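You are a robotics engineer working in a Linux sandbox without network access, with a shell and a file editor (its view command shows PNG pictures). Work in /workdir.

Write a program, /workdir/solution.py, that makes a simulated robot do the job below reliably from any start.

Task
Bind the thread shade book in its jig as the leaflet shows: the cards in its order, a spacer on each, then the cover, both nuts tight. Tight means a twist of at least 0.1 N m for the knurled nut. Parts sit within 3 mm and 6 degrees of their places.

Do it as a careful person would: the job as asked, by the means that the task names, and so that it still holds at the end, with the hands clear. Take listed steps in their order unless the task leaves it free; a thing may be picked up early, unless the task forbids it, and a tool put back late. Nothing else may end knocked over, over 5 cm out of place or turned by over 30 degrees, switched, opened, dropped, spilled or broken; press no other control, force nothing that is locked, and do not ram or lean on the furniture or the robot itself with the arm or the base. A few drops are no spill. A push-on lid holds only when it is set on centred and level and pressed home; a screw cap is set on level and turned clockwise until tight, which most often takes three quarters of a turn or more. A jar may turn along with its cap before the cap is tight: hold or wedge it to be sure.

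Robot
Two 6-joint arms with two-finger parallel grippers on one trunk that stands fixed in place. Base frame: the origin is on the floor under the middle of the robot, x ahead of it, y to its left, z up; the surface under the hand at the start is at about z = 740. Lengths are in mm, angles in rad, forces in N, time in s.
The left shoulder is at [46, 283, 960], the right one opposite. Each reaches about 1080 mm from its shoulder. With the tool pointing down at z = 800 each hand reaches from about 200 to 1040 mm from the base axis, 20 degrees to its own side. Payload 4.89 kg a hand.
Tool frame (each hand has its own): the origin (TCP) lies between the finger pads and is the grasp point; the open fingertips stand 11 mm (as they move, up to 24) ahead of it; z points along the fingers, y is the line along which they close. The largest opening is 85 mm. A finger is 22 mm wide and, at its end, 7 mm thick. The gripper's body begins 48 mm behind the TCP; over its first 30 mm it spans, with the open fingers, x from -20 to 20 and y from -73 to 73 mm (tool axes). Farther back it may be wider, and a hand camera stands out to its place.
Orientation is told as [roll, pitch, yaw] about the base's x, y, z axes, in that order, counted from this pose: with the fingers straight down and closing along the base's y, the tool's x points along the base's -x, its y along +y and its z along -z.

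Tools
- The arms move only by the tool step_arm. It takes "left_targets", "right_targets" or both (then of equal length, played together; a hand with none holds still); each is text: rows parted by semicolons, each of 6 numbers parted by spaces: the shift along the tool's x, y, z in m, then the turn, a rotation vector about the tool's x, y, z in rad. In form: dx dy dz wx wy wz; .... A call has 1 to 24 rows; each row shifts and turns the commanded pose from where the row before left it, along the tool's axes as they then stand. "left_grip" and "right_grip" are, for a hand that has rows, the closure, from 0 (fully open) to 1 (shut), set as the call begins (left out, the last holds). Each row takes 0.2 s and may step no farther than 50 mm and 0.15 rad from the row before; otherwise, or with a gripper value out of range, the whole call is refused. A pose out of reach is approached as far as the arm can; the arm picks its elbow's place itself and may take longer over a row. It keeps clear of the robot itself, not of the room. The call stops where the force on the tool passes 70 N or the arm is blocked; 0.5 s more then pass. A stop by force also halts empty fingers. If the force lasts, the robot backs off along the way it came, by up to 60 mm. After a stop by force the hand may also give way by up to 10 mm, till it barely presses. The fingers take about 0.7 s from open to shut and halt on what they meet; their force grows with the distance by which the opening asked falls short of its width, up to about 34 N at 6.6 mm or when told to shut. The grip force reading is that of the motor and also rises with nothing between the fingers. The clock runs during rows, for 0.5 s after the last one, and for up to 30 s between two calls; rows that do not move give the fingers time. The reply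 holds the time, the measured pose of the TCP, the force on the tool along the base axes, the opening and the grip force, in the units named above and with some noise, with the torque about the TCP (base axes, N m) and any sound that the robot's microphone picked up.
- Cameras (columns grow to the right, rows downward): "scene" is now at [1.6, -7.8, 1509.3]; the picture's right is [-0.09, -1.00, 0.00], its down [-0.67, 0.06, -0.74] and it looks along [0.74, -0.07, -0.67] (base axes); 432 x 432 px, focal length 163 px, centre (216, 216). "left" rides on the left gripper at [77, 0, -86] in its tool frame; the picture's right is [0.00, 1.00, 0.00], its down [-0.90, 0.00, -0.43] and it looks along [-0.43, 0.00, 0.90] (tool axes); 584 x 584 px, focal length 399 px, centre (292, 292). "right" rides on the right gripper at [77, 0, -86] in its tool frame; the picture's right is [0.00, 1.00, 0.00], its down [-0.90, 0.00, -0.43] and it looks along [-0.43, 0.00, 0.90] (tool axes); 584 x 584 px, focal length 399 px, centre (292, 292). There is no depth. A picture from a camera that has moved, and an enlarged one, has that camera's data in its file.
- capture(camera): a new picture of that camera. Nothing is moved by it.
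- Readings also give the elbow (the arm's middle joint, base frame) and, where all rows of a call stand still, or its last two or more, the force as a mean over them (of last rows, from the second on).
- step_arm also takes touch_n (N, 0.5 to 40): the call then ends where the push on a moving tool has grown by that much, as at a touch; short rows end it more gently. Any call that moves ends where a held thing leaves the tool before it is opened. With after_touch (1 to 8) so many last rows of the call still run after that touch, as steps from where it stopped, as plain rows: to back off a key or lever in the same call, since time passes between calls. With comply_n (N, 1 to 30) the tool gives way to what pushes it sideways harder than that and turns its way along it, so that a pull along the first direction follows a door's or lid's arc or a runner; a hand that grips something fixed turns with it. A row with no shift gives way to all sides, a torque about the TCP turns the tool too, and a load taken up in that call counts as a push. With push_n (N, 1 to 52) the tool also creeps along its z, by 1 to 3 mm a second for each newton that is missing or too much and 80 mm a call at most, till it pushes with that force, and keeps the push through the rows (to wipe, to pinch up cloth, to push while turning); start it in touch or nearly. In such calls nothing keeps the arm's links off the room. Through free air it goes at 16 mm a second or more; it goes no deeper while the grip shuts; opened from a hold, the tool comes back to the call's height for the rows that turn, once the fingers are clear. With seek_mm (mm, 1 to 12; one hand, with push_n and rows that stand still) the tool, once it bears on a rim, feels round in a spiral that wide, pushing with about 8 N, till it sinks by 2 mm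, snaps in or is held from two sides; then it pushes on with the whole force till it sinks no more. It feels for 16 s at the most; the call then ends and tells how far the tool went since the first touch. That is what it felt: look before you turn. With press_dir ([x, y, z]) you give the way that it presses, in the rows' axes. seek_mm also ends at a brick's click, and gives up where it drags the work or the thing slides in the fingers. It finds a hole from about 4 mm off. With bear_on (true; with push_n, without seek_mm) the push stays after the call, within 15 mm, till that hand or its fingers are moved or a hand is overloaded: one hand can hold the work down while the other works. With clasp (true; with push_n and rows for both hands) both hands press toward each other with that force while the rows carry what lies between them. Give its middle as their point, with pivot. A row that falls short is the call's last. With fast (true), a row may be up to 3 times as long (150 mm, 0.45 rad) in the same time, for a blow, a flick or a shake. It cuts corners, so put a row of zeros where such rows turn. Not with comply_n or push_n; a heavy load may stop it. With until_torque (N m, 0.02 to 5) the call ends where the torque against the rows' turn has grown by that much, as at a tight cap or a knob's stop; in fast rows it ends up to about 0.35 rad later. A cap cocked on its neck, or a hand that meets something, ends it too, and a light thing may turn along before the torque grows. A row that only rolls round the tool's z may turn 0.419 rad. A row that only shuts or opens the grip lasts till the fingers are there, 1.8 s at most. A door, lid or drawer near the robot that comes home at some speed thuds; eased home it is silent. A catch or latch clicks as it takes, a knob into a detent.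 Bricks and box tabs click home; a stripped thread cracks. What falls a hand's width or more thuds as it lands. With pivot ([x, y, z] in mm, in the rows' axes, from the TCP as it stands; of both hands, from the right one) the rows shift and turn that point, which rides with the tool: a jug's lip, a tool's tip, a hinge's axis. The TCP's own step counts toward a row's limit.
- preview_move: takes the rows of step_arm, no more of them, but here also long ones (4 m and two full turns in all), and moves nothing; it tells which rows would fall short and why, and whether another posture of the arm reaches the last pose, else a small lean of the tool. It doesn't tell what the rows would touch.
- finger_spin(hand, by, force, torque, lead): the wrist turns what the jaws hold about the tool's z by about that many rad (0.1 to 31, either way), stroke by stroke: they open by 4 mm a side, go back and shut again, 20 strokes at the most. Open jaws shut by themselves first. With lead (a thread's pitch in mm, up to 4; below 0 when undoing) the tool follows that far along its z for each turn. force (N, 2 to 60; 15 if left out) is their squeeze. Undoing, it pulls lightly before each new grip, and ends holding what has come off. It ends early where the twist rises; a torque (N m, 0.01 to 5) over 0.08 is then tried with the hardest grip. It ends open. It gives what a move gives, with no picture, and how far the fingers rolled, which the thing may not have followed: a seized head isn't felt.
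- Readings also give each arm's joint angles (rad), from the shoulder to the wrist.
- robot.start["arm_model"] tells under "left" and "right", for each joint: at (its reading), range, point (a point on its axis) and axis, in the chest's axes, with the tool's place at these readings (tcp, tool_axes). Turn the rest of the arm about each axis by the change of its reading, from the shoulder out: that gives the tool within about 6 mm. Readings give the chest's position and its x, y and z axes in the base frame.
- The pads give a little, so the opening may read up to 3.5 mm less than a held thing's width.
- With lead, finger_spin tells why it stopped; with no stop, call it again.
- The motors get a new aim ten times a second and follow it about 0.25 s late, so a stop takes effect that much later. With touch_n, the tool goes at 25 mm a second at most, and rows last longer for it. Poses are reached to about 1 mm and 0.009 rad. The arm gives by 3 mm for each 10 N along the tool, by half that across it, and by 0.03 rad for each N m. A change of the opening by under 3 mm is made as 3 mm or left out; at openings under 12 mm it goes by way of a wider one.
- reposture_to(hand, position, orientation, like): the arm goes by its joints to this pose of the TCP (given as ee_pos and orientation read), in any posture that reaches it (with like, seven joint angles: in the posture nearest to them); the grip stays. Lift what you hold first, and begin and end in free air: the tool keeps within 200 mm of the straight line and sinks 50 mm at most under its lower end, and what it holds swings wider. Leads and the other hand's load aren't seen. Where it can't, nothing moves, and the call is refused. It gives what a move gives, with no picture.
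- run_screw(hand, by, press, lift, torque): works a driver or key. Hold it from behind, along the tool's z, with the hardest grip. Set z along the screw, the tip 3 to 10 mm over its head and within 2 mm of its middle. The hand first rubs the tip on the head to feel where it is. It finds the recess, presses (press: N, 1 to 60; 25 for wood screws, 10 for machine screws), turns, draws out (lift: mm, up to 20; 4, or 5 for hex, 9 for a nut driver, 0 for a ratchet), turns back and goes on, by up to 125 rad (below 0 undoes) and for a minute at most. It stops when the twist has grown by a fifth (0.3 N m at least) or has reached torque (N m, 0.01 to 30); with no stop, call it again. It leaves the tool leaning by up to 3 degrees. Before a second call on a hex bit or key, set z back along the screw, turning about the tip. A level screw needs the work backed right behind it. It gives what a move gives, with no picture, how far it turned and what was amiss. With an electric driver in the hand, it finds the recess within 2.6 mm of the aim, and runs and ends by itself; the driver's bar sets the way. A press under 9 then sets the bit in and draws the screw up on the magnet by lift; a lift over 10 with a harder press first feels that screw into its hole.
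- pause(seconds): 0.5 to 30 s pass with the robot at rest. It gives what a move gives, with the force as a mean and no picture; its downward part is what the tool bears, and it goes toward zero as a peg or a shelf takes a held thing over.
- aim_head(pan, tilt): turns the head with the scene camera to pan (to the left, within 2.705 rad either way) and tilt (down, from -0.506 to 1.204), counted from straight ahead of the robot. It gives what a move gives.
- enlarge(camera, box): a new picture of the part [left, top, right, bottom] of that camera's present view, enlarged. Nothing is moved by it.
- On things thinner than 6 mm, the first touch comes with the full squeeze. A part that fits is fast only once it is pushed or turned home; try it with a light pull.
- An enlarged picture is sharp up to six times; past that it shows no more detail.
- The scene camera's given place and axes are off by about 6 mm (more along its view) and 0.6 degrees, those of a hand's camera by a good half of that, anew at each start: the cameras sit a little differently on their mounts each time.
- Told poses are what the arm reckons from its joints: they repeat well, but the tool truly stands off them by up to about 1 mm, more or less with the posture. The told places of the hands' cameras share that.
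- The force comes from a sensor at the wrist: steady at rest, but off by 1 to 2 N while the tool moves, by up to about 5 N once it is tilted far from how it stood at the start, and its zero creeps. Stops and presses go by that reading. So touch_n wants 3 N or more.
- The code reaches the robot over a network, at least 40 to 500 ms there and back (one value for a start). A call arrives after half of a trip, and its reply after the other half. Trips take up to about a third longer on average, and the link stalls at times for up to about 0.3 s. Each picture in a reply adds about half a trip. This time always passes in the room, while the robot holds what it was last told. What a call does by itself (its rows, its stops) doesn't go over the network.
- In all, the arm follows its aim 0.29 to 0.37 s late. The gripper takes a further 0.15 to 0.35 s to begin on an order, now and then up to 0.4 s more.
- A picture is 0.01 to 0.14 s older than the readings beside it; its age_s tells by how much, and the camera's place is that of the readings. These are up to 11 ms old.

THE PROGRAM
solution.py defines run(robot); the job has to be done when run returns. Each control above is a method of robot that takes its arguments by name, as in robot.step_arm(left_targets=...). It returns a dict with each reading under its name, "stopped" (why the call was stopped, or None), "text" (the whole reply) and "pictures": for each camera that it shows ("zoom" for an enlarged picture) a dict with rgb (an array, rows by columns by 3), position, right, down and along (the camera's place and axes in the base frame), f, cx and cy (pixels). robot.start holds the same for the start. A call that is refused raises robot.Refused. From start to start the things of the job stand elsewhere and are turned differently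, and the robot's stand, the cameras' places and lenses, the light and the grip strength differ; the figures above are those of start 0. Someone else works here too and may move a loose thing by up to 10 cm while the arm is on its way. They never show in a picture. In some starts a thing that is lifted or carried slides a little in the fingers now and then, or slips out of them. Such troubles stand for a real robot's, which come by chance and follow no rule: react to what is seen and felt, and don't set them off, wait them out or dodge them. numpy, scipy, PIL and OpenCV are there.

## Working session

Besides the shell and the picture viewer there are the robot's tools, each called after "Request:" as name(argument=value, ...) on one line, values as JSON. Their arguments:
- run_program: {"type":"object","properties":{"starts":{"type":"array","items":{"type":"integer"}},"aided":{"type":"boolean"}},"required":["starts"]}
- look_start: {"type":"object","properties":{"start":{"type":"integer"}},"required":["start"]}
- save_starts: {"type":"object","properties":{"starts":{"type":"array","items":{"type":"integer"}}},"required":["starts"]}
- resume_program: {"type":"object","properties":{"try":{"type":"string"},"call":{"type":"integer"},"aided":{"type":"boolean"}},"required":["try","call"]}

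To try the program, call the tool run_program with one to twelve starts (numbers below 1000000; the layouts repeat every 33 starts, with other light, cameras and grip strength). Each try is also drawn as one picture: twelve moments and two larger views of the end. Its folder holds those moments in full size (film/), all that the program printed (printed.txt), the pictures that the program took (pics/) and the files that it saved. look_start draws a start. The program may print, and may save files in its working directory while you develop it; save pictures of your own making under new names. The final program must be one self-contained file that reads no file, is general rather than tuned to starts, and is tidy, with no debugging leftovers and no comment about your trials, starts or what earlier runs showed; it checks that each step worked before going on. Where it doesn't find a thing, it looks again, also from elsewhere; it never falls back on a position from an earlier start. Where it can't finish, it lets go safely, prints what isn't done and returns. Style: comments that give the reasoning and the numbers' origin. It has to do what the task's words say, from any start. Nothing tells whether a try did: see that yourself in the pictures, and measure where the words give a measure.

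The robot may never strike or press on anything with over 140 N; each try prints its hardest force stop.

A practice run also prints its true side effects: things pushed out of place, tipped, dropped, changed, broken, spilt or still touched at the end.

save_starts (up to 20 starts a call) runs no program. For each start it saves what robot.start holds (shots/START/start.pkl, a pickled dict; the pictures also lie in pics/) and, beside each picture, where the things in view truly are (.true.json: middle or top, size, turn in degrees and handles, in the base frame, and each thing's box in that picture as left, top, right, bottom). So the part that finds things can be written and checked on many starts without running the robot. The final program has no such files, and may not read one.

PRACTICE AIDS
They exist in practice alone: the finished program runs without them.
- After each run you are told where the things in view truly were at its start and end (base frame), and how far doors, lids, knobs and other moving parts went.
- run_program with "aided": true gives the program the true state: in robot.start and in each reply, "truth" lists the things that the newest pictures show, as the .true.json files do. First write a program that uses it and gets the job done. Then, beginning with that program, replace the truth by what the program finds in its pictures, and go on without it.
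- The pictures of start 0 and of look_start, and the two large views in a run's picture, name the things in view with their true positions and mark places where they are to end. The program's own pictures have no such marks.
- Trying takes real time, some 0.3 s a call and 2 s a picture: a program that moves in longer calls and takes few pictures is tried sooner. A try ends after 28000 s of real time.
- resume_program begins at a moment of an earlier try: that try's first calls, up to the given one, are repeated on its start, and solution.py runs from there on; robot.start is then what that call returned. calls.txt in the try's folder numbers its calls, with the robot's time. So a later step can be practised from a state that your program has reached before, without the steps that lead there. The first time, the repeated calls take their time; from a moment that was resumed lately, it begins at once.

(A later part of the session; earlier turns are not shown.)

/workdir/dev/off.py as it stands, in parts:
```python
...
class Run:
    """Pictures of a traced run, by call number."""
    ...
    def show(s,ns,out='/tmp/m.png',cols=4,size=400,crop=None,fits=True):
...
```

```bash
cd /workdir; cat src/1_core.py
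```

```text
"""Binds the thread shade book in its jig.

The order of the cards is read off the leaflet. Both hand cameras are calibrated
on the jig and survey the table. Each card, spacer and the cover is gripped
across its width, measured in the hand and lowered with its two holes over the
posts; its seat is then checked by touch and by sight. Last, the two nuts are
set on the posts and spun tight. A part that has been moved, has slid in the
fingers or has dropped is looked for and taken up again.

Lengths are in mm, angles in rad, forces in N; poses are in the base frame
unless a comment says otherwise.
"""
import re
from collections import namedtuple
from copy import copy
from functools import cached_property
from itertools import chain, product

import cv2
import numpy as np
from scipy.ndimage import gaussian_filter1d
from scipy.optimize import least_squares
from scipy.spatial.transform import Rotation

# ---- The work, as measured in calibrated pictures ---------------------------
# A flat part's frame lies in the middle of its underside: x points across it
# to the spine, y along it, z up.
TABLE = 740.0
RAILS = TABLE + 19          # the rests carry the parts on two rails this high
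PLATE = TABLE + 9           # the jig's plate, on which the back board lies
PLATE_HALF = (49.0, 99.0)
BOARD_THICK = 4.0
POST_HEIGHT = 41.0          # from the plate to the posts' tips
SHOULDER = 31.7             # to where the plain shafts end in a small step under the thread
HALF_LENGTH = 75.0
HOLE_X, HOLE_Y, HOLE_RADIUS = 20.4, 50.0, 3.3
POST_RADIUS = 2.45
NUT_RADIUS, NUT_HEIGHT = 8.7, 11.8      # over the knurls, and up to the chamfer of its closed top
NUT_ENTRY = 3.2             # a nut sinks this far onto a post before the thread takes it
PITCH = 0.8                 # of an M5 thread
TIGHT = 0.15                # N m: the 0.1 asked for, with room for the wrist sensor's error
LEAST_TIGHT = 0.115         # what must do where the fingers slip before that
BLOCK = 19.0                # from one of a card's eight blocks of thread to the next
THREADS_X, THREADS_TOP = 3.8, 4.2   # they run from its fore edge to this x, and stand this high
COLOURS = ("red", "yellow", "green", "blue", "purple")

Shape = namedtuple("Shape", "width thick hole_x")
CARD = Shape(58.0, 2.0, HOLE_X)
SHAPES = {"spacer": Shape(17.0, 3.0, 0.0), "cover": Shape(58.0, 4.0, HOLE_X),
          **dict.fromkeys(COLOURS, CARD)}

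# ---- The robot, from its description and arm model --------------------------
FINGERS_DOWN = np.diag([-1.0, 1.0, -1.0])
OPEN = 85.3
PAD = 11.0                  # half a finger's width
FULL_SPAN = 817.0           # upper arm and forearm, stretched out
EASY_SPAN = FULL_SPAN - 11  # leaves the elbow bent by a third of a radian
GIVE = np.array([0.15, 0.15, 0.3])      # mm a newton, along the tool's axes
CLEAR = 850.0               # a TCP at this height passes 30 mm over the posts
UP = np.array([0.0, 0.0, 1.0])


class Unfinished(Exception):
    """A step that could not be done; the text says which."""


# ---- Geometry ---------------------------------------------------------------

def about(axis, angle):
    return Rotation.from_euler(axis, angle).as_matrix()


def turn_of(vector):
    return Rotation.from_rotvec(vector).as_matrix()


def vector_of(turn):
    return Rotation.from_matrix(turn).as_rotvec()


def wrapped(angle):
    return (angle + np.pi) % (2 * np.pi) - np.pi


def norm(vectors):
    return np.linalg.norm(vectors, axis=-1)


def unit(vectors):
    return vectors / np.maximum(norm(vectors), 1e-9)[..., None]


def dots(xs, ys, z):
    return np.array(list(product(xs, ys, [z])), float)


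def ring(radius, z, count=12):
    angles = np.arange(count) * 2 * np.pi / count
    return np.c_[radius * np.cos(angles), radius * np.sin(angles), np.full(count, z)]


class Pose:
    """A place p and axes R. pose @ other chains poses or carries points."""

    def __init__(self, p=(0, 0, 0), R=None):
        self.p = np.array(p, float)
        self.R = np.eye(3) if R is None else R

    def __matmul__(self, other):
        if isinstance(other, Pose):
            return Pose(self.p + self.R @ other.p, self.R @ other.R)
        return np.asarray(other, float) @ self.R.T + self.p

    def inv(self):
        return Pose(-self.R.T @ self.p, self.R.T)

    def shifted(self, shift):
        return Pose(self.p + shift, self.R)

    def raised(self, by):
        return self.shifted(by * UP)

    def at_height(self, z):
        return self.raised(z - self.p[2])

    def nudged(self, step):
        """Shifted by step[:3] and turned by step[3:], along its own axes."""
        return self @ Pose(step[:3], turn_of(step[3:]))

    @property
    def yaw(self):
        return np.arctan2(-self.R[0, 1], self.R[1, 1])

    @property
    def tilt(self):
        return np.arccos(np.clip(self.R[2, 2], -1, 1))


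def level(p, yaw=0.0):
    return Pose(p, about("z", yaw))


def crosswise(side, lean):
    """Tool axes that close along x and lean over to +y (side 1) or -y (side
    -1), with the camera on the high side."""
    return about("x", -side * lean) @ about("z", side * np.pi / 2) @ FINGERS_DOWN


def lean_and_roll(tool):
    """A tool's axes as a turn about the vertical (roll) from fingers down,
    followed by a turn about a level axis (lean, a rotation vector)."""
    lean = unit(np.cross(tool.R[:, 2], UP)) * (np.pi - tool.tilt)
    return lean, Pose(R=turn_of(-lean) @ tool.R).yaw


def tip_reach(gap):
    """How far the fingertips stand ahead of the TCP: they swing on 57 mm links,
    from 11 mm when open to 25 mm when nearly shut."""
    return np.sqrt(57.15 ** 2 - (gap / 2 - 5.6) ** 2) - 32.15


# ---- Arm --------------------------------------------------------------------

class Arm:
    """One arm with its gripper and camera.

    step_arm takes steps from the commanded pose, which the robot doesn't tell
    and follows only to about half a millimetre. A small Kalman filter keeps
    that pose (self.aim) from the readings, so errors don't pile up.
    """

    def __init__(self, robot, side):
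        self.robot, self.side = robot, side
        self.sign = 1 if side == "left" else -1
        self.reply = robot.start
        self.aim = self.pose
        self.doubt = np.diag([1.0] * 3 + [0.005 ** 2] * 3)
        self.shoulder = (np.array(robot.start["chest position"])
                         + robot.start["arm_model"][side]["point"][0])
        self.mount = self.pose.inv() @ told_pose(robot.start["pictures"][side])
        self.correction = Pose()    # from the camera's told pose to its true one
        self.white = None           # the table's colour in this camera
        self.load = None            # the width of the thing that was gripped

    def reading(self, name):
        return self.reply[f"{self.side}_{name}"]

    @property
    def pose(self):
        turn = Rotation.from_euler("xyz", self.reading("orientation")).as_matrix()
        return Pose(self.reading("ee_pos"), turn @ FINGERS_DOWN)

    @property
    def gap(self):
        return self.reading("finger_gap")

    @property
    def holds(self):
        """The pads give, so the opening reads up to 3.5 mm short."""
        return self.load is not None and abs(self.gap - self.load) < 3.5

    def heading(self, point):
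        """The direction of the plane in which the arm works to bring its wrist
        to a point; that plane passes the shoulder's axis 134 mm inside."""
        x, y = (point - self.shoulder)[:2]
        return np.arctan2(y, x) + self.sign * np.arcsin(min(1, 134 / np.hypot(x, y)))

    def twist(self, pose):
        """About the last joint's angle at a pose."""
        return wrapped(pose.yaw - self.heading(pose @ (0, 0, -242)))

    def span(self, pose):
        """What upper arm and forearm must span for a pose. The wrist's last
        two links measure 100 and 242 mm; the last joint ends at 3.05 rad."""
        if abs(self.twist(pose)) > 2.8:
            return np.inf
        wrist = pose @ (0, 0, -242)
        out, across, _ = about("z", self.heading(wrist)).T
        link = unit(np.cross(pose.R[:, 2], across))
        rest = wrist - 100 * link * np.sign(link @ out) - self.shoulder
        return np.hypot(rest @ out, rest[2])

    def reaches(self, *poses, limit=EASY_SPAN):
        return all(self.span(pose) <= limit for pose in poses)

    def move(self, *poses, gap=None, step=45.0, settle=0, **options):
        """Goes through the poses in straight lines, and rests for some rows.
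        Returns why the robot stopped early, or None."""
        if gap is not None:
            self.load = None
            options[f"{self.side}_grip"] = float(np.clip(1 - gap / OPEN, 0, 1))
        goals = [*poses, *poses[-1:] * settle]
        while goals:
            way = self._way(goals, step)
            way, goals = way[:25], way[25:]     # a call has 24 rows at most
            steps = [a.inv() @ b for a, b in zip(way, way[1:])]
            rows = ";".join(" ".join(f"{v:.7f}" for v in (*s.p / 1000, *vector_of(s.R))) for s in steps)
            self.take(self.robot.step_arm(**{f"{self.side}_targets": rows}, **options), way[-1])
            if self.reply["stopped"]:
                return self.reply["stopped"]
            miss = way[-1].inv() @ self.pose
            if "push_n" not in options and (norm(miss.p) > 5 or norm(vector_of(miss.R)) > 0.05):
                return "fell short"
        return None

    def _way(self, goals, step):
        """The poses from the present aim through the goals, a row apart. Lean
        and roll change separately, so that the wrist moves about straight too
        and stays within reach."""
        way = [self.aim]
        for goal in goals:
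            start = way[-1]
            (lean, roll), (end_lean, end_roll) = lean_and_roll(start), lean_and_roll(goal)
            # The roll goes the way round that the last joint allows.
            swing = end_roll - roll
            swing += 2 * np.pi * round((self.twist(goal) - self.twist(start) - swing) / (2 * np.pi))
            count = max(norm(goal.p - start.p) / step, (abs(swing) + norm(end_lean - lean)) / 0.14, 1)
            for t in np.linspace(0, 1, int(np.ceil(count - 0.01)) + 1)[1:]:
                way.append(Pose(start.p + t * (goal.p - start.p),
                                turn_of(lean + t * (end_lean - lean)) @ about("z", roll + t * swing) @ FINGERS_DOWN))
        return way

    def take(self, reply, goal=None):
        """Takes in a reply, and with it what it says of the commanded pose."""
        self.reply = reply
        pose, goal, force = self.pose, goal or self.aim, np.array(self.reading("force"))
        if norm(force) > 4:     # less may be the sensor's error
            pose = pose @ Pose(-GIVE * (force @ pose.R))
        # Rows run along the tool's axes, so an error in turn grows into one in place.
        carry = np.eye(6)
        carry[:3, 3:] = np.cross(np.eye(3), goal.p - self.aim.p).T
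        doubt = carry @ self.doubt @ carry.T + np.diag([0.08 ** 2] * 3 + [0.0003 ** 2] * 3)
        error = np.r_[pose.p - goal.p, vector_of(pose.R @ goal.R.T)]
        noise = np.diag([0.4 ** 2] * 3 + [0.003 ** 2] * 3)
        for block in (slice(0, 3), slice(3, 6)):
            e = error[block]
            unlikely = e @ np.linalg.solve((doubt + noise)[block, block], e) > 16
            if unlikely or (reply["stopped"] and block.start == 0):
                doubt[block, block] += 100 * np.outer(e, e) + noise[block, block]
        gain = doubt @ np.linalg.inv(doubt + noise)
        change = gain @ error
        self.aim = Pose(goal.p + change[:3], turn_of(change[3:]) @ goal.R)
        self.doubt = (np.eye(6) - gain) @ doubt

    def travel(self, goal, clear=CLEAR, **options):
        """Goes to a pose by way of a height at which the TCP clears the work."""
        start = self.aim
        over = [pose.at_height(clear) for pose in (start, goal) if pose.p[2] < clear - 1]
        return self.move(*over, goal, settle=1, **options)

    def place(self, goal, within=0.35):
        """Goes to a nearby pose, and corrects till the reading agrees."""
        aim = goal
        for _ in range(4):
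            stopped = self.move(aim, step=15, settle=1)
            miss = np.r_[goal.p - self.pose.p, vector_of(goal.R @ self.pose.R.T)]
            if stopped or (norm(miss[:2]) < within and norm(miss[3:]) < within / HOLE_Y):
                break
            aim = Pose(self.aim.p + miss[:3], turn_of(miss[3:]) @ self.aim.R)
        return stopped

    def grip(self, gap):
        """Opens or shuts the fingers; a row at rest lasts till they are there."""
        return self.move(self.aim, gap=gap)

    def clamp(self, width):
        """Grips a thing, and tells if that worked. The full force needs an order
        6.6 mm short of the width; fingers told to shut altogether would snap at
        a thing that slips out, and flip it."""
        self.grip(width - 8)
        self.load = width
        return self.holds

    def press(self, reach, step=2.0):
        """Goes down by up to reach mm till it touches, then 1.2 mm more: the
        arm gives by 0.3 mm a newton, so that is a push of about 4 N."""
        if self.move(self.aim.raised(-reach), step=step, touch_n=4):
            self.move(self.aim.raised(-1.2), settle=1)

    def circle(self, middle, radius, sink):
        """Goes twice round a pose and back to it, sinking on the way."""
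        shifts = np.r_[ring(radius, 0, 8), ring(radius, 0, 8), [(0, 0, 0)]] - np.outer(np.linspace(0, sink, 17), UP)
        return self.move(*(middle.shifted(shift) for shift in shifts), touch_n=10)

    def aimed_at(self, point, distance, axes):
        """The tool pose with these axes whose camera faces a point."""
        return Pose(point - axes @ (self.mount @ (0, 0, distance)), axes)

    def view_of(self, point, distance, side=None):
        """A pose from which the camera looks down on a point, slanting forward
        no more than the reach needs. The camera is tilted by 0.44 on the hand."""
        for slant in np.arange(0, 0.9, 0.1):
            pose = self.aimed_at(point, distance, about("y", -slant) @ crosswise(side or self.sign, 0.44))
            if self.reaches(pose):
                break
        return pose

    def let_go(self):
        """Sets down what the fingers hold, if anything, straight below."""
        if self.holds:
            self.move(self.aim.at_height(TABLE + 20), step=5, touch_n=4)
            self.grip(self.gap + 8)
            self.move(self.aim.raised(20))

    def park(self):
        self.travel(Pose((600, 470 * self.sign, 1000), crosswise(self.sign, 0.44)), gap=OPEN)

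    def picture(self):
        shot = self.robot.capture(camera=self.side)["pictures"][self.side]
        picture = Picture(shot, self.white, self.correction, self.pose, self.gap)
        self.white = picture.white
        return picture
```

```bash
cd /workdir; sed -n 500,570p src/6_job.py; cat dev/trace.py; cat dev/ev.sh; cat dev/off.py
```

```text
            self.drag_clear(arm, kind, seen)
        return None

    def held(self, arm, kind, hold):
        """The held part's pose in the tool frame, measured anew."""
        return arm.pose.inv() @ measure(arm.picture(), kind, arm.pose @ hold, SLIDE).pose

    def thread(self, arm, kind, hold):
        """Brings the held part's holes over the posts and lowers it to just
        over its seat. False if the part is lost or won't go on."""
        seat, (width, _, hole_x) = self.seat(arm, kind), SHAPES[kind]
        tips, shoulder = self.jig[arm].p[2] + POST_HEIGHT, self.jig[arm].p[2] + SHOULDER

        def tool_for(z):
            return seat.at_height(z) @ hold.inv()

        def hole_heights():
            return (arm.pose @ hold @ dots([hole_x], (-HOLE_Y, HOLE_Y), 0))[:, 2]

        if arm.travel(tool_for(tips + 14), clear=tool_for(tips + 14).p[2], step=30):
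            return False
        for _ in range(4):
            hold = self.held(arm, kind, hold)
            if not arm.holds or arm.place(tool_for(tips + 3)):
                return False
            depth = -(hold.inv() @ pad_corners(width))[:, 2].min()
            low = seat.p[2] + max(depth + pad_room(kind), 1)
            arm.move(arm.aim.raised(low - tips - 3), step=5, touch_n=5)
            hold = self.held(arm, kind, hold)
            # A hole that missed its post has stayed up on the tip.
            if hole_heights().max() < tips - 4:
                break
            if arm.move(arm.aim.raised(tips + 12 - hole_heights().min()), step=10):
                return False
        else:
            return False
        # The holes have only 0.8 mm of play on the shafts, about what the arm
        # errs by. One that has caught on a shoulder comes off it in a small circle.
        for radius in (0.7, 1.2):
            z = hole_heights().max()
            if z < max(shoulder - 1.5, low + 0.7):
                break
            arm.circle(tool_for(z), radius, min(2.5, z - low))
            arm.move(tool_for(low), step=5, touch_n=5)
        return arm.holds

    def feel_top(self, arm, expected=np.inf):
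        """The height of the stack's spine, felt with the shut fingers midway
        between the posts. A part that lies higher than expected has caught on
        a tip, a shoulder or one of the jig's corners; rubbed round, it drops off."""
        over = fingertips_at(arm, self.jig[arm] @ Pose((HOLE_X, 0, POST_HEIGHT + 3)))
        arm.travel(over, clear=over.p[2], gap=0)
        arm.move(over.raised(self.height + 5 - POST_HEIGHT), step=5, touch_n=4)
        for radius in (1.2, 2.4, 3.6, 5, None):
            arm.press(POST_HEIGHT)
            top = (arm.pose @ pad_corners(0))[:, 2].min()
            if top < expected + 0.8 or not radius:
                break
            arm.circle(over.at_height(arm.aim.p[2]), radius, 1.5)
        arm.move(over)
        return top

    def seated(self, arm, kind, view):
        """Whether the part lies flat on the stack, by touch and then by sight
        from a tool pose. One that lies askew there is the next to be picked."""
        thick = SHAPES[kind].thick
        excess = self.feel_top(arm, self.top[arm] + thick) - self.top[arm] - thick
        arm.travel(view, clear=0, gap=OPEN)
        picture = arm.picture()
        self.sight_posts(arm, picture)
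        seat = self.seat(arm, kind)


# ======== development tracing (not part of the final program) ========
import pickle as _pk
_LOG=open('trace.txt','w'); _PICS=[]; _CLOCK=[0]; _N=[0]
np.set_printoptions(precision=1,suppress=True,linewidth=250)
def _s(v):
    if isinstance(v,Pose): return f"<{v.p[0]:.1f},{v.p[1]:.1f},{v.p[2]:.1f} y{v.yaw:.3f} t{v.tilt:.3f}>"
    if isinstance(v,Fit): return f"{_s(v.pose)} sh {v.share:.2f}"
    if isinstance(v,Arm): return v.side[0].upper()
    if isinstance(v,Picture): return f"pic{getattr(v,'n','')}"
    if isinstance(v,(tuple,list)): return '('+','.join(_s(x) for x in v)+')'
    if isinstance(v,dict): return '{'+' '.join(f'{_s(k)}:{_s(x)}' for k,x in v.items())+'}'
    if isinstance(v,(float,np.floating)): return f"{v:.2f}"
    return str(v)
def _log(*a): print(f"[{_N[0]} {_CLOCK[0]:.0f}]",*[_s(x) for x in a],file=_LOG,flush=True)
def _wrap(cls,name):
    f=getattr(cls,name)
    def g(self,*a,**k):
        _log('>',name,*a); r=f(self,*a,**k); _log('<',name,r,*([self.places] if name=='survey' else [self.jig,a[0].correction.p] if name=='calibrate' else [])); return r
    setattr(cls,name,g)
for _n in [n for n,f in vars(Binder).items() if callable(f) and n not in('__init__','use','views','leaflet_views','seat','arms_for','plan','next_place','bind','tip','tool_at_tip','held','sight_posts')]: _wrap(Binder,_n)
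_measure=measure
def measure(picture,kind,guess,doubt,*a,**k):
    r=_measure(picture,kind,guess,doubt,*a,**k); d=guess.inv()@r.pose
    if r.share>.75 or doubt[2]<8: _log('  measure',picture,kind,r,'d',d.p,np.round(vector_of(d.R)*1e3))
    if hasattr(picture,'fits'): picture.fits.append((kind,(guess.p,guess.R),np.array(doubt),(r.pose.p,r.pose.R),r.share))
    return r
_sight=Binder.sight_posts
def _sp(self,arm,p,*a):
    j=self.jig[arm]; _sight(self,arm,p,*a); _log('  sight',arm,p,self.jig[arm],'same' if j is self.jig[arm] else '')
Binder.sight_posts=_sp
_move=Arm.move
def _mv(self,*a,**k):
    r=_move(self,*a,**k)
    if r=='fell short': _log('  SHORT',self,a[-1],self.pose,self.span(a[-1]),self.reply['text'][:200].replace(chr(10),' '))
    return r
Arm.move=_mv
_picture=Arm.picture
def _pic(self):
    p=_picture(self); p.n=_N[0]; p.fits=[]
    _PICS.append(dict(n=p.n,side=self.side,f=p.f,c=p.centre,cam=(p.camera.p,p.camera.R),tool=(p.tool.p,p.tool.R),gap=p.gap,white=p.white,fits=p.fits)); return p
Arm.picture=_pic
class _Robot:
    def __init__(s,r):
        s.r=r; s.start=r.start; s.Refused=r.Refused
        if len(r.start.get('pictures',{}))<3:
            s.start=dict(r.start); s.start['pictures']={h:r.capture(camera=h)['pictures'][h] for h in('left','right')}
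    def __getattr__(s,n):
        f=getattr(s.r,n)
        def g(**k):
            if _N[0]>900: raise SystemExit('call cap')
            _N[0]+=1; r=f(**k); _CLOCK[0]=r.get('clock',_CLOCK[0])
            h=k.get('hand') or ('left' if 'left_targets' in k else 'right')
            if n not in('capture','enlarge','aim_head'):
                if r['stopped'] or n!='step_arm' or 'touch_n' in k or 'push_n' in k or 'sound' in r['text'] or k.get(h+'_grip')==1:
                    _log('  ',n,h[0],r[h+'_ee_pos'],'F',r[h+'_force'],'gap',r[h+'_finger_gap'],'STOP '+r['stopped'][:75] if r['stopped'] else '',*[l[:150] for l in r['text'].split('\n') if 'sound' in l or 'heard' in l])
                if n!='step_arm' or 'push_n' in k: _log('      ',{a:b for a,b in k.items() if 'targets' not in a},[l[:400] for l in r['text'].split('\n') if not l.startswith(('left_','right_','clock','chest','head'))])
            return r
        return g
_run=run
def run(robot):
    try: _run(_Robot(robot))
    finally: _pk.dump(_PICS,open('pics.pkl','wb')); _log('end')
for d in runs/$1_*; do echo "== $d"; grep -E 'SHORT|False|< confirm None|< pick_nut None|> survey|> put_back|> rest_nut|held thing|drag_clear|> turn_nut' $d/trace.txt | grep -v 'survey (spacer,cover' | cut -c1-100 | head -16; done
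import pickle,sys,glob,time
sys.path.insert(0,'dev'); from mont import mont
exec(''.join(open(f).read() for f in sorted(glob.glob('src/*.py'))))
np.set_printoptions(precision=2,suppress=True,linewidth=200)
def load8(s):
    log,T,st=pickle.load(open(f'runs/008_start{s}/log.pkl','rb'))
    class R: start=st
    A={h:Arm(R,h) for h in('left','right')}
    def pic(i):
        tag,h,shot,rd,tr,_=log[i]; a=A[h]
        p=Picture(shot,a.white,a.correction,told_pose(shot)@a.mount.inv(),rd[h+'_finger_gap']); a.white=p.white
        return p
    pic(0);pic(2)
    return log,T,A,pic
NAME={**{c:c+' shade card' for c in COLOURS},'cover':'stitched cover','spacer':'spine spacer','nut':'knurled nut','jig':'back board'}
def calib(log,A,pic,h,J):
    idx=[i for i,l in enumerate(log) if l[0]=='jig' and l[1]==h]
    A[h].correction=Pose(); P=[pic(i) for i in idx]
    return P,idx
def draw(p,kind,pose,k=1.5,corr=Pose()):
    im=cv2.resize(p.rgb[:,:,::-1].astype(np.uint8),None,fx=k,fy=k,interpolation=cv2.INTER_CUBIC)
    cam=p.camera@corr
    pts,_,_=outline(kind,pose.inv()@cam.p)
    for u in p.project(pose@pts,cam): cv2.circle(im,tuple(np.int32(np.clip((u+.5)*k,-99,9999))),1,(0,255,0) if kind!='green' else (0,0,255),-1)
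    return im
def calib_all(s):
    log,T,A,pic=load8(s); J=level([*T['back board'][0]['centre'][:2],PLATE]); out={}
    for h in A:
        P,idx=calib(log,A,pic,h,J)
        seen=[climb(p,'jig',J,(8,8,5,0,0,.03)) for p in P]
        corners=dots((-29,29),(-75,75),3)
        d=np.r_[10,10,.3,.002,.002,.05,4,4,6,.01,.01,.01]
        def res(x):
            x=x*d
            return np.r_[np.concatenate([(p.project(J.nudged(x[:6])@corners,p.camera.nudged(x[6:]))-p.project(q@corners)).ravel()/2 for p,(q,_) in zip(P,seen)]),x/d]
        x=least_squares(res,np.zeros(12)).x*d
        A[h].correction=c0=Pose().nudged(x[6:]); P=[pic(i) for i in idx]
        f=fit(P,'jig',J.nudged(x[:6]).at_height(PLATE),np.r_[3,3,.3,.002,.002,.03,4,4,4,.01,.01,.01])
        A[h].correction=c0@f.correction
        out[h]=(f.pose,[pic(i) for i in idx])
    return log,T,A,pic,out
class Run:
    """Pictures of a traced run, by call number."""
    def __init__(s,name):
        s.dir=sorted(glob.glob(f'runs/{name}*'))[-1] if not name.startswith('runs') else name
        s.info=pickle.load(open(s.dir+'/pics.pkl','rb'))
        files=[f for f in sorted(glob.glob(s.dir+'/pics/*.png'),key=lambda f:int(f.split('/')[-1].split('_')[0])) if not f.split('/')[-1].startswith('000') and f.endswith(('left.png','right.png'))]
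        s.files={d['n']:f for d,f in zip(s.info,files[-len(s.info):])}; s.by={d['n']:d for d in s.info}
    def pic(s,n):
        d=s.by[n]; p=Picture.__new__(Picture); p.rgb=cv2.imread(s.files[n])[:,:,::-1].astype(np.float32); p.f=d['f']; p.centre=d['c']; p.camera=Pose(*d['cam']); p.tool=Pose(*d['tool']); p.gap=d['gap']; p.white=d['white']; p.fits=d['fits']; p.n=n; return p
    def show(s,ns,out='/tmp/m.png',cols=4,size=400,crop=None,fits=True):
        ims=[]
        for n in ns:
            p=s.pic(n); im=cv2.resize(p.rgb[:,:,::-1].astype(np.uint8),None,fx=2,fy=2,interpolation=cv2.INTER_CUBIC)
            for kind,g,D,r,sh in (p.fits if fits else []):
                r=Pose(*r)
                for u in p.project(r@outline(kind,r.inv()@p.camera.p)[0]): cv2.circle(im,tuple(np.int32(np.clip((u+.5)*2,-99,9999))),2,(255,0,255),-1)
            if crop: im=im[crop[1]*2:crop[3]*2,crop[0]*2:crop[2]*2].copy()
            cv2.putText(im,str(n),(8,40),0,1.4,(0,0,255),2); ims.append(im)
        mont(ims,out,cols,size)
COL=dict(red=(0,0,255),yellow=(0,220,255),green=(0,200,0),blue=(255,60,0),purple=(200,0,160),pale=(255,255,255),buff=(-120,-120,0),table=(90,90,90))
def classim(p): return sum(p.classes[k][...,None]*np.array(c) for k,c in COL.items()).clip(0,255).astype(np.uint8)
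def warm(p):
    b=(cv2.GaussianBlur(p.rgb,(0,0),1)+3)/(p.white+3); return np.log(b[...,0]/b[...,2])
def crop(run,n,at,h=130,S=400):
    p=Run(run).pic(n); u=p.project(np.array(at,float)); k=h*p.f/norm(np.array(at)-p.camera.p); s=S/2
    M=np.array([[s/k,0,s-u[0]*s/k],[0,s/k,s-u[1]*s/k]])
    im=cv2.warpAffine(p.rgb[:,:,::-1].astype(np.uint8),M,(S,S),flags=cv2.INTER_CUBIC); cv2.putText(im,f'{run[-3:]}:{n}',(5,20),0,.6,(0,0,255),2); return im
```

```bash
cd /workdir; grep -n -i -E "survey|places|spacer" runs/034_start1988/trace.txt | cut -c1-260 | head -50; tail -5 runs/034_start1988/trace.txt | cut -c1-300
```

```text
23:[37 71] > survey (spacer,cover,red,yellow,green,blue,purple,nut)
24:[39 74]   measure pic39 spacer <902.7,-289.9,758.1 y0.029 t0.007> sh 1.00 d [ 0.4 -1.9 -0.9] [ 7. -1.  1.]
25:[39 74]   measure pic39 spacer <852.7,-291.2,758.3 y0.029 t0.008> sh 1.00 d [-0.1 -1.4 -0.7] [ 8. -0. -4.]
26:[39 74]   measure pic39 spacer <952.9,-288.6,757.8 y0.031 t0.006> sh 0.99 d [ 0.3 -1.8 -1.2] [ 6. -0. -5.]
27:[39 74]   measure pic39 spacer <752.9,-294.1,758.4 y0.028 t0.006> sh 1.00 d [-0.6 -0.6 -0.6] [ 6. -1. -1.]
28:[39 74]   measure pic39 spacer <802.6,-292.7,758.2 y0.029 t0.003> sh 1.00 d [-0.6 -1.3 -0.8] [2. 1. 2.]
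33:[41 79]   measure pic41 spacer <951.4,-288.9,757.6 y0.030 t0.001> sh 1.00 d [ 0.4  0.6 -1.4] [-1.  0. -9.]
34:[41 79]   measure pic41 spacer <851.5,-291.7,757.6 y0.030 t0.002> sh 1.00 d [-0.3  0.3 -1.4] [-2.  1.  3.]
35:[41 79]   measure pic41 spacer <901.5,-290.3,757.8 y0.030 t0.002> sh 1.00 d [ 0.4  0.8 -1.2] [ 1. -1. -1.]
36:[41 79]   measure pic41 spacer <801.5,-293.2,758.1 y0.028 t0.003> sh 0.98 d [-0.6  0.  -0.9] [ 2.  2. -1.]
37:[41 79]   measure pic41 spacer <751.6,-294.7,757.2 y0.029 t0.005> sh 0.97 d [-0.9  0.4 -1.8] [-5.  0. -3.]
41:[44 89]   measure pic44 spacer <951.4,-286.9,757.2 y0.028 t0.004> sh 1.00 d [ 0.3  0.3 -1.8] [ 4.  1. -2.]
42:[44 89]   measure pic44 spacer <851.1,-292.1,742.5 y0.028 t0.006> sh 0.84 d [-0.1 -0.2  2.5] [-5. -2. -4.]
43:[44 89]   measure pic44 spacer <801.2,-291.2,756.0 y0.031 t0.004> sh 1.00 d [-1.   0.6 -3. ] [ 3.  2. -3.]
44:[44 89]   measure pic44 spacer <751.9,-293.1,757.6 y0.032 t0.004> sh 0.97 d [-0.8  0.1 -1.4] [-4.  1. -2.]
45:[44 89]   measure pic44 spacer <902.9,-290.8,741.6 y0.027 t0.004> sh 0.79 d [ 0.  -2.9  1.6] [-4.  1. -3.]
46:[44 89]   measure pic44 spacer <901.4,-288.5,757.2 y0.029 t0.004> sh 1.00 d [ 0.3 -0.7 -1.8] [ 3. -1. -2.]
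70:[53 118] < survey None {spacer:(<902.7,-289.9,759.0 y0.029 t0.000>,<852.7,-291.2,759.0 y0.029 t0.000>,<951.4,-288.9,759.0 y0.030 t0.000>,<801.2,-291.2,759.0 y0.031 t0.000>,<752.9,-294.1,759.0 y0.028 t0.000>) cover:(<917.2,316.9,759.0 y-0.077 t0.000>) red:(<
93:[74 156] > add spacer
94:[74 156] > pick spacer
95:[74 156] > confirm R spacer <752.9,-294.1,759.0 y0.028 t0.000> <753.6,-318.4,837.7 y-1.543 t2.531> 25.00
96:[76 160]   measure pic76 spacer <751.6,-293.1,757.9 y0.029 t0.007> sh 0.97 d [-1.3  1.1 -1.1] [-7.  2.  1.]
100:[79 165] > thread R spacer <9.2,0.0,28.6 y-1.571 t2.531>
101:[81 169]   measure pic81 spacer <881.7,132.3,801.3 y0.014 t0.003> sh 0.91 d [ 0.4  0.5 -1.8] [-3.  3.  3.]
103:[84 172]   measure pic84 spacer <881.5,130.6,762.3 y0.007 t0.025> sh 0.81 d [-0.4 -0.3 -0.9] [24. 13.  2.]
105:[86 178] > seated R spacer <881.7,107.3,840.0 y-1.564 t2.531>
112:[93 188]   measure pic93 spacer <881.8,130.6,752.9 y0.007 t0.003> sh 1.00 d [-0.  -0.9 -0.8] [-3. -1. -0.]
170:[134 255] > add spacer
171:[134 255] > pick spacer
172:[134 255] > confirm R spacer <801.2,-291.2,759.0 y0.031 t0.000> <802.0,-315.5,837.7 y-1.540 t2.531> 25.00
173:[137 262]   measure pic137 spacer <801.6,-292.2,756.6 y0.029 t0.004> sh 0.95 d [ 0.3 -1.  -2.4] [-4. -0. -2.]
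177:[140 266] > thread R spacer <9.4,0.0,29.0 y-1.578 t2.533>
178:[142 270]   measure pic142 spacer <883.3,131.3,800.5 y0.006 t0.015> sh 0.88 d [ 0.6  0.2 -2.6] [10. -1.  1.]
180:[148 277]   measure pic148 spacer <881.3,132.0,778.3 y0.007 t0.039> sh 0.88 d [-0.1  0.1 -0.1] [ 4. 35. -1.]
184:[152 286] > seated R spacer <881.8,107.1,840.0 y-1.570 t2.533>
191:[159 295]   measure pic159 spacer <882.0,131.3,758.0 y0.007 t0.006> sh 0.98 d [-0.  -0.1 -1.2] [-6. -1. -1.]
216:[179 326] > add spacer
217:[179 326] > pick spacer
218:[179 326] > confirm R spacer <852.7,-291.2,759.0 y0.029 t0.000> <853.4,-315.5,837.7 y-1.542 t2.531> 25.00
219:[181 330]   measure pic181 spacer <851.6,-290.6,756.5 y0.028 t0.007> sh 1.00 d [-1.1  0.6 -2.5] [-6. -3. -1.]
223:[184 334] > thread R spacer <8.7,0.0,29.2 y-1.572 t2.531>
224:[186 339]   measure pic186 spacer <881.3,131.1,801.0 y0.012 t0.011> sh 0.88 d [-0.1  0.1 -2. ] [5. 8. 5.]
226:[192 345]   measure pic192 spacer <883.0,132.2,771.9 y0.011 t0.058> sh 0.88 d [ 0.6  0.4 -1. ] [ 13. -59.  -0.]
228:[194 348] > seated R spacer <882.2,107.8,840.0 y-1.563 t2.531>
235:[201 357]   measure pic201 spacer <882.0,132.1,765.2 y0.005 t0.003> sh 0.97 d [0.1 0.7 0.8] [ 3. -1. -3.]
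260:[223 389] > add spacer
261:[223 389] > pick spacer
262:[223 389] > confirm R spacer <902.7,-289.9,759.0 y0.029 t0.000> <903.4,-314.1,838.9 y-1.541 t2.531> 25.00
263:[226 396]   measure pic226 spacer <901.4,-289.6,757.3 y0.029 t0.007> sh 0.97 d [-1.3  0.3 -1.7] [ 7. -3. -1.]
267:[229 400] > thread R spacer <8.5,0.0,30.6 y-1.571 t2.531>
[265 452] < seated True
[265 452] < add None
[265 452] > add spacer
[265 452] > pick spacer
[267 459] end
```

```bash
cd /workdir; awk -F'[][ ]' '$2>=118' runs/034_start1994/trace.txt | grep -v -E "measure" | cut -c1-230 | head -150
```

```text
[119 258]    step_arm l (947.70,273.50,774.30) F (0.80,-0.50,0.90) gap 66.40 STOP stopped in row 4 (left hand): the force on the tool changed by as much as w
[120 260] < pick (L,<10.1,0.0,17.3 y1.571 t3.136>,<947.2,263.5,759.0 y-0.088 t0.000>,True)
[120 260] > thread L yellow <10.1,0.0,17.3 y1.571 t3.136>
[121 262]    step_arm l (921.40,201.60,819.20) F (0.30,0.10,-0.10) gap 49.60 STOP stopped in row 5 (left hand): the held thing left the tool; the commanded p
[121 262] < thread False
[121 262] > put_back L yellow <10.1,0.0,17.3 y1.571 t3.136> <947.2,263.5,759.0 y-0.088 t0.000>
[121 262] < put_back False
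[123 264] > seated L yellow <860.5,40.4,840.0 y1.579 t3.136>
[123 264] > feel_top L 757.95
[124 266]    step_arm l (881.20,30.10,817.30) F (0.50,-0.30,-0.30) gap 0.00 
[125 269]    step_arm l (881.10,30.60,790.50) F (0.10,-0.10,-0.40) gap 0.00 
[126 271]    step_arm l (881.40,30.30,781.50) F (0.60,0.10,0.80) gap 0.00 STOP stopped in row 8 (left hand): the force on the tool changed by as much as w
[128 273] < feel_top 756.65
[130 275]   sight L pic130 <860.8,29.4,748.9 y0.009 t0.000> 
[130 275] < seated False
[130 275] > pick yellow
[130 275] > survey (yellow)
[146 313] < survey None {spacer:(<787.9,-385.7,759.0 y-0.025 t0.000>,<888.4,-388.0,759.0 y-0.024 t0.000>,<738.1,-384.3,759.0 y-0.024 t0.000>,<838.2,-386.9,759.0 y-0.024 t0.000>) cover:(<877.8,270.5,759.0 y-0.100 t0.000>) red:() ye
[146 313] > confirm L yellow <940.4,246.1,759.0 y-0.063 t0.000> <941.0,256.0,831.0 y1.507 t3.142> 66.00
[150 325] < confirm <941.0,244.2,759.0 y-0.060 t0.000>
[152 328]    step_arm l (941.70,254.30,780.20) F (0.30,-0.60,0.30) gap 65.90 STOP stopped in row 4 (left hand): the force on the tool changed by as much as w
[154 331] < pick None
[154 331] > pick yellow
[154 331] > confirm L yellow <941.0,244.2,759.0 y-0.060 t0.000> <941.6,254.2,831.0 y1.511 t3.142> 66.00
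[156 333] < confirm <945.7,242.9,759.0 y-0.090 t0.000>
[158 337]    step_arm l (946.10,252.90,779.50) F (0.00,-0.70,1.10) gap 65.90 STOP stopped in row 4 (left hand): the force on the tool changed by as much as w
[160 340] < pick None
[160 340] > pick yellow
[160 340] > confirm L yellow <945.7,242.9,759.0 y-0.090 t0.000> <946.6,252.8,831.0 y1.480 t3.142> 66.00
[162 342] < confirm <952.2,242.4,759.0 y-0.092 t0.000>
[164 345]    step_arm l (953.30,252.70,779.40) F (0.20,-0.80,1.20) gap 66.40 STOP stopped in row 4 (left hand): the force on the tool changed by as much as w
[167 351] < pick None
[167 351] > pick yellow
[167 351] > confirm L yellow <952.2,242.4,759.0 y-0.092 t0.000> <953.4,255.8,832.6 y1.479 t2.967> 66.00
[169 352] < confirm <959.1,241.8,759.0 y-0.085 t0.000>
[171 356]    step_arm l (959.90,255.40,781.40) F (0.30,-1.30,0.90) gap 65.70 STOP stopped in row 4 (left hand): the force on the tool changed by as much as w
[173 360] < pick None
[173 360] > pick yellow
[173 360] > draw_nearer yellow <959.1,241.8,759.0 y-0.085 t0.000> 10
[173 360] > confirm L yellow <959.1,241.8,759.0 y-0.085 t0.000> <997.9,238.5,837.6 y-0.085 t2.880> 56.00
[175 364] < confirm <965.6,240.4,759.0 y-0.097 t0.000>
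[176 368]    step_arm l (1004.90,236.50,780.30) F (-0.60,1.00,2.50) gap 56.00 
[177 369]    step_arm l (993.10,237.20,780.30) F (3.60,-0.40,2.40) gap 56.00 
[179 372] < draw_nearer None
[179 372] < pick None
[179 372] > pick yellow
[179 372] > draw_nearer yellow <956.1,241.3,759.0 y-0.097 t0.000> 5
[179 372] > confirm L yellow <956.1,241.3,759.0 y-0.097 t0.000> <994.9,237.6,837.6 y-0.097 t2.880> 56.00
[181 374] < confirm <957.8,240.7,759.0 y-0.092 t0.000>
[182 378]    step_arm l (996.70,237.30,780.40) F (1.00,0.00,-0.10) gap 55.60 STOP stopped in row 5 (left hand): the force on the tool changed by as much as w
[183 379] < draw_nearer None
[183 379] < pick None
[183 379] > pick yellow
[183 379] > draw_nearer yellow <957.8,240.7,759.0 y-0.092 t0.000> 10
[183 379] > confirm L yellow <957.8,240.7,759.0 y-0.092 t0.000> <996.6,237.1,837.6 y-0.092 t2.880> 56.00
[185 381] < confirm <957.6,240.7,759.0 y-0.093 t0.000>
[186 385]    step_arm l (996.20,237.30,780.40) F (-1.00,0.60,3.90) gap 56.00 
[187 386]    step_arm l (984.70,238.50,780.70) F (3.40,0.10,2.80) gap 56.00 
[189 388] < draw_nearer None
[189 388] < pick None
[189 388] > pick yellow
[189 388] > confirm L yellow <947.4,241.7,759.0 y-0.093 t0.000> <948.3,251.6,831.0 y1.478 t3.142> 66.00
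[191 393] < confirm <949.5,241.3,759.0 y-0.079 t0.000>
[193 396]    step_arm l (950.10,251.50,779.80) F (0.70,-0.60,1.00) gap 65.90 STOP stopped in row 4 (left hand): the force on the tool changed by as much as w
[195 400] < pick None
[195 400] > pick yellow
[195 400] > confirm L yellow <949.5,241.3,759.0 y-0.079 t0.000> <950.3,251.3,831.0 y1.491 t3.142> 66.00
[197 401] < confirm <956.2,241.1,759.0 y-0.076 t0.000>
[199 405]    step_arm l (956.80,251.20,779.60) F (0.90,-0.20,1.00) gap 65.90 STOP stopped in row 4 (left hand): the force on the tool changed by as much as w
[202 411] < pick None
[202 411] > pick yellow
[202 411] > confirm L yellow <956.2,241.1,759.0 y-0.076 t0.000> <957.5,257.9,833.5 y1.494 t2.793> 66.00
[204 413] < confirm <963.2,240.4,759.0 y-0.076 t0.000>
[206 416]    step_arm l (964.60,257.50,782.40) F (0.20,-1.10,1.20) gap 65.90 STOP stopped in row 4 (left hand): the force on the tool changed by as much as w
[208 420] < pick None
[210 424] end
```

```bash
cd /workdir; cat > /tmp/v.py <<'E'
exec(open('dev/off.py').read())
r=Run('034_start1994')
print([n for n in r.by if 110<n<210])
r.show([117,150,156,191],cols=2,size=520,fits=False)
E
python3 /tmp/v.py; awk -F'[][ ]' '$2>=100 && $2<=120' runs/034_start1994/trace.txt | cut -c1-200
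```

```text
[111, 117, 130, 132, 134, 137, 141, 143, 146, 150, 156, 162, 169, 175, 181, 185, 191, 197, 204]
[100 223]    step_arm l (847.10,274.80,777.10) F (0.80,0.10,-0.30) gap 56.40 
[101 224]    step_arm l (841.30,274.70,777.10) F (1.00,0.70,-0.50) gap 56.40 
[103 227] < draw_nearer None
[103 227] < draw_nearer None
[103 227] < draw_nearer None
[103 227] < pick None
[103 227] > pick yellow
[103 227] > draw_nearer yellow <998.7,260.8,759.0 y-0.103 t0.000> 50
[103 227] > draw_nearer cover <902.6,270.1,759.0 y-0.099 t0.000> 25.41
[103 227] > confirm L cover <902.6,270.1,759.0 y-0.099 t0.000> <941.9,266.2,837.6 y-0.099 t2.880> 56.00
[105 229]   measure pic105 cover <903.0,268.0,758.7 y-0.100 t0.004> sh 0.96 d [ 0.6 -2.1 -0.3] [-2. -4. -0.]
[105 229] < confirm <903.0,268.0,759.0 y-0.100 t0.000>
[106 233]    step_arm l (942.30,265.00,777.60) F (0.40,0.20,-0.60) gap 56.40 
[107 235]    step_arm l (914.00,266.90,777.70) F (0.90,0.40,-0.70) gap 56.40 
[109 238] < draw_nearer None
[109 238] < draw_nearer None
[109 238] < pick None
[109 238] > pick yellow
[109 238] > draw_nearer yellow <998.7,260.8,759.0 y-0.103 t0.000> 50
[109 238] > confirm L yellow <998.7,260.8,759.0 y-0.103 t0.000> <1034.7,257.1,838.2 y-0.103 t2.705> 56.00
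[111 240]   measure pic111 yellow <997.5,257.9,758.6 y-0.100 t0.004> sh 0.98 d [-1.  -3.  -0.4] [-3. -3.  3.]
[111 240] < confirm <997.5,257.9,759.0 y-0.100 t0.000>
[112 244]    step_arm l (1033.50,254.70,778.60) F (1.00,0.70,-1.00) gap 56.40 
[113 247]    step_arm l (980.40,259.60,777.80) F (1.00,0.40,-1.40) gap 56.40 
[115 249] < draw_nearer None
[115 249] < pick None
[115 249] > pick yellow
[115 249] > confirm L yellow <947.3,262.9,759.0 y-0.100 t0.000> <948.3,272.9,831.0 y1.471 t3.142> 66.00
[117 254]   measure pic117 yellow <947.2,263.5,759.2 y-0.088 t0.007> sh 0.97 d [-0.2  0.5  0.2] [ 6.  2. 12.]
[117 254] < confirm <947.2,263.5,759.0 y-0.088 t0.000>
[119 258]    step_arm l (947.70,273.50,774.30) F (0.80,-0.50,0.90) gap 66.40 STOP stopped in row 4 (left hand): the force on the tool changed by as much as w
[120 260] < pick (L,<10.1,0.0,17.3 y1.571 t3.136>,<947.2,263.5,759.0 y-0.088 t0.000>,True)
[120 260] > thread L yellow <10.1,0.0,17.3 y1.571 t3.136>
```

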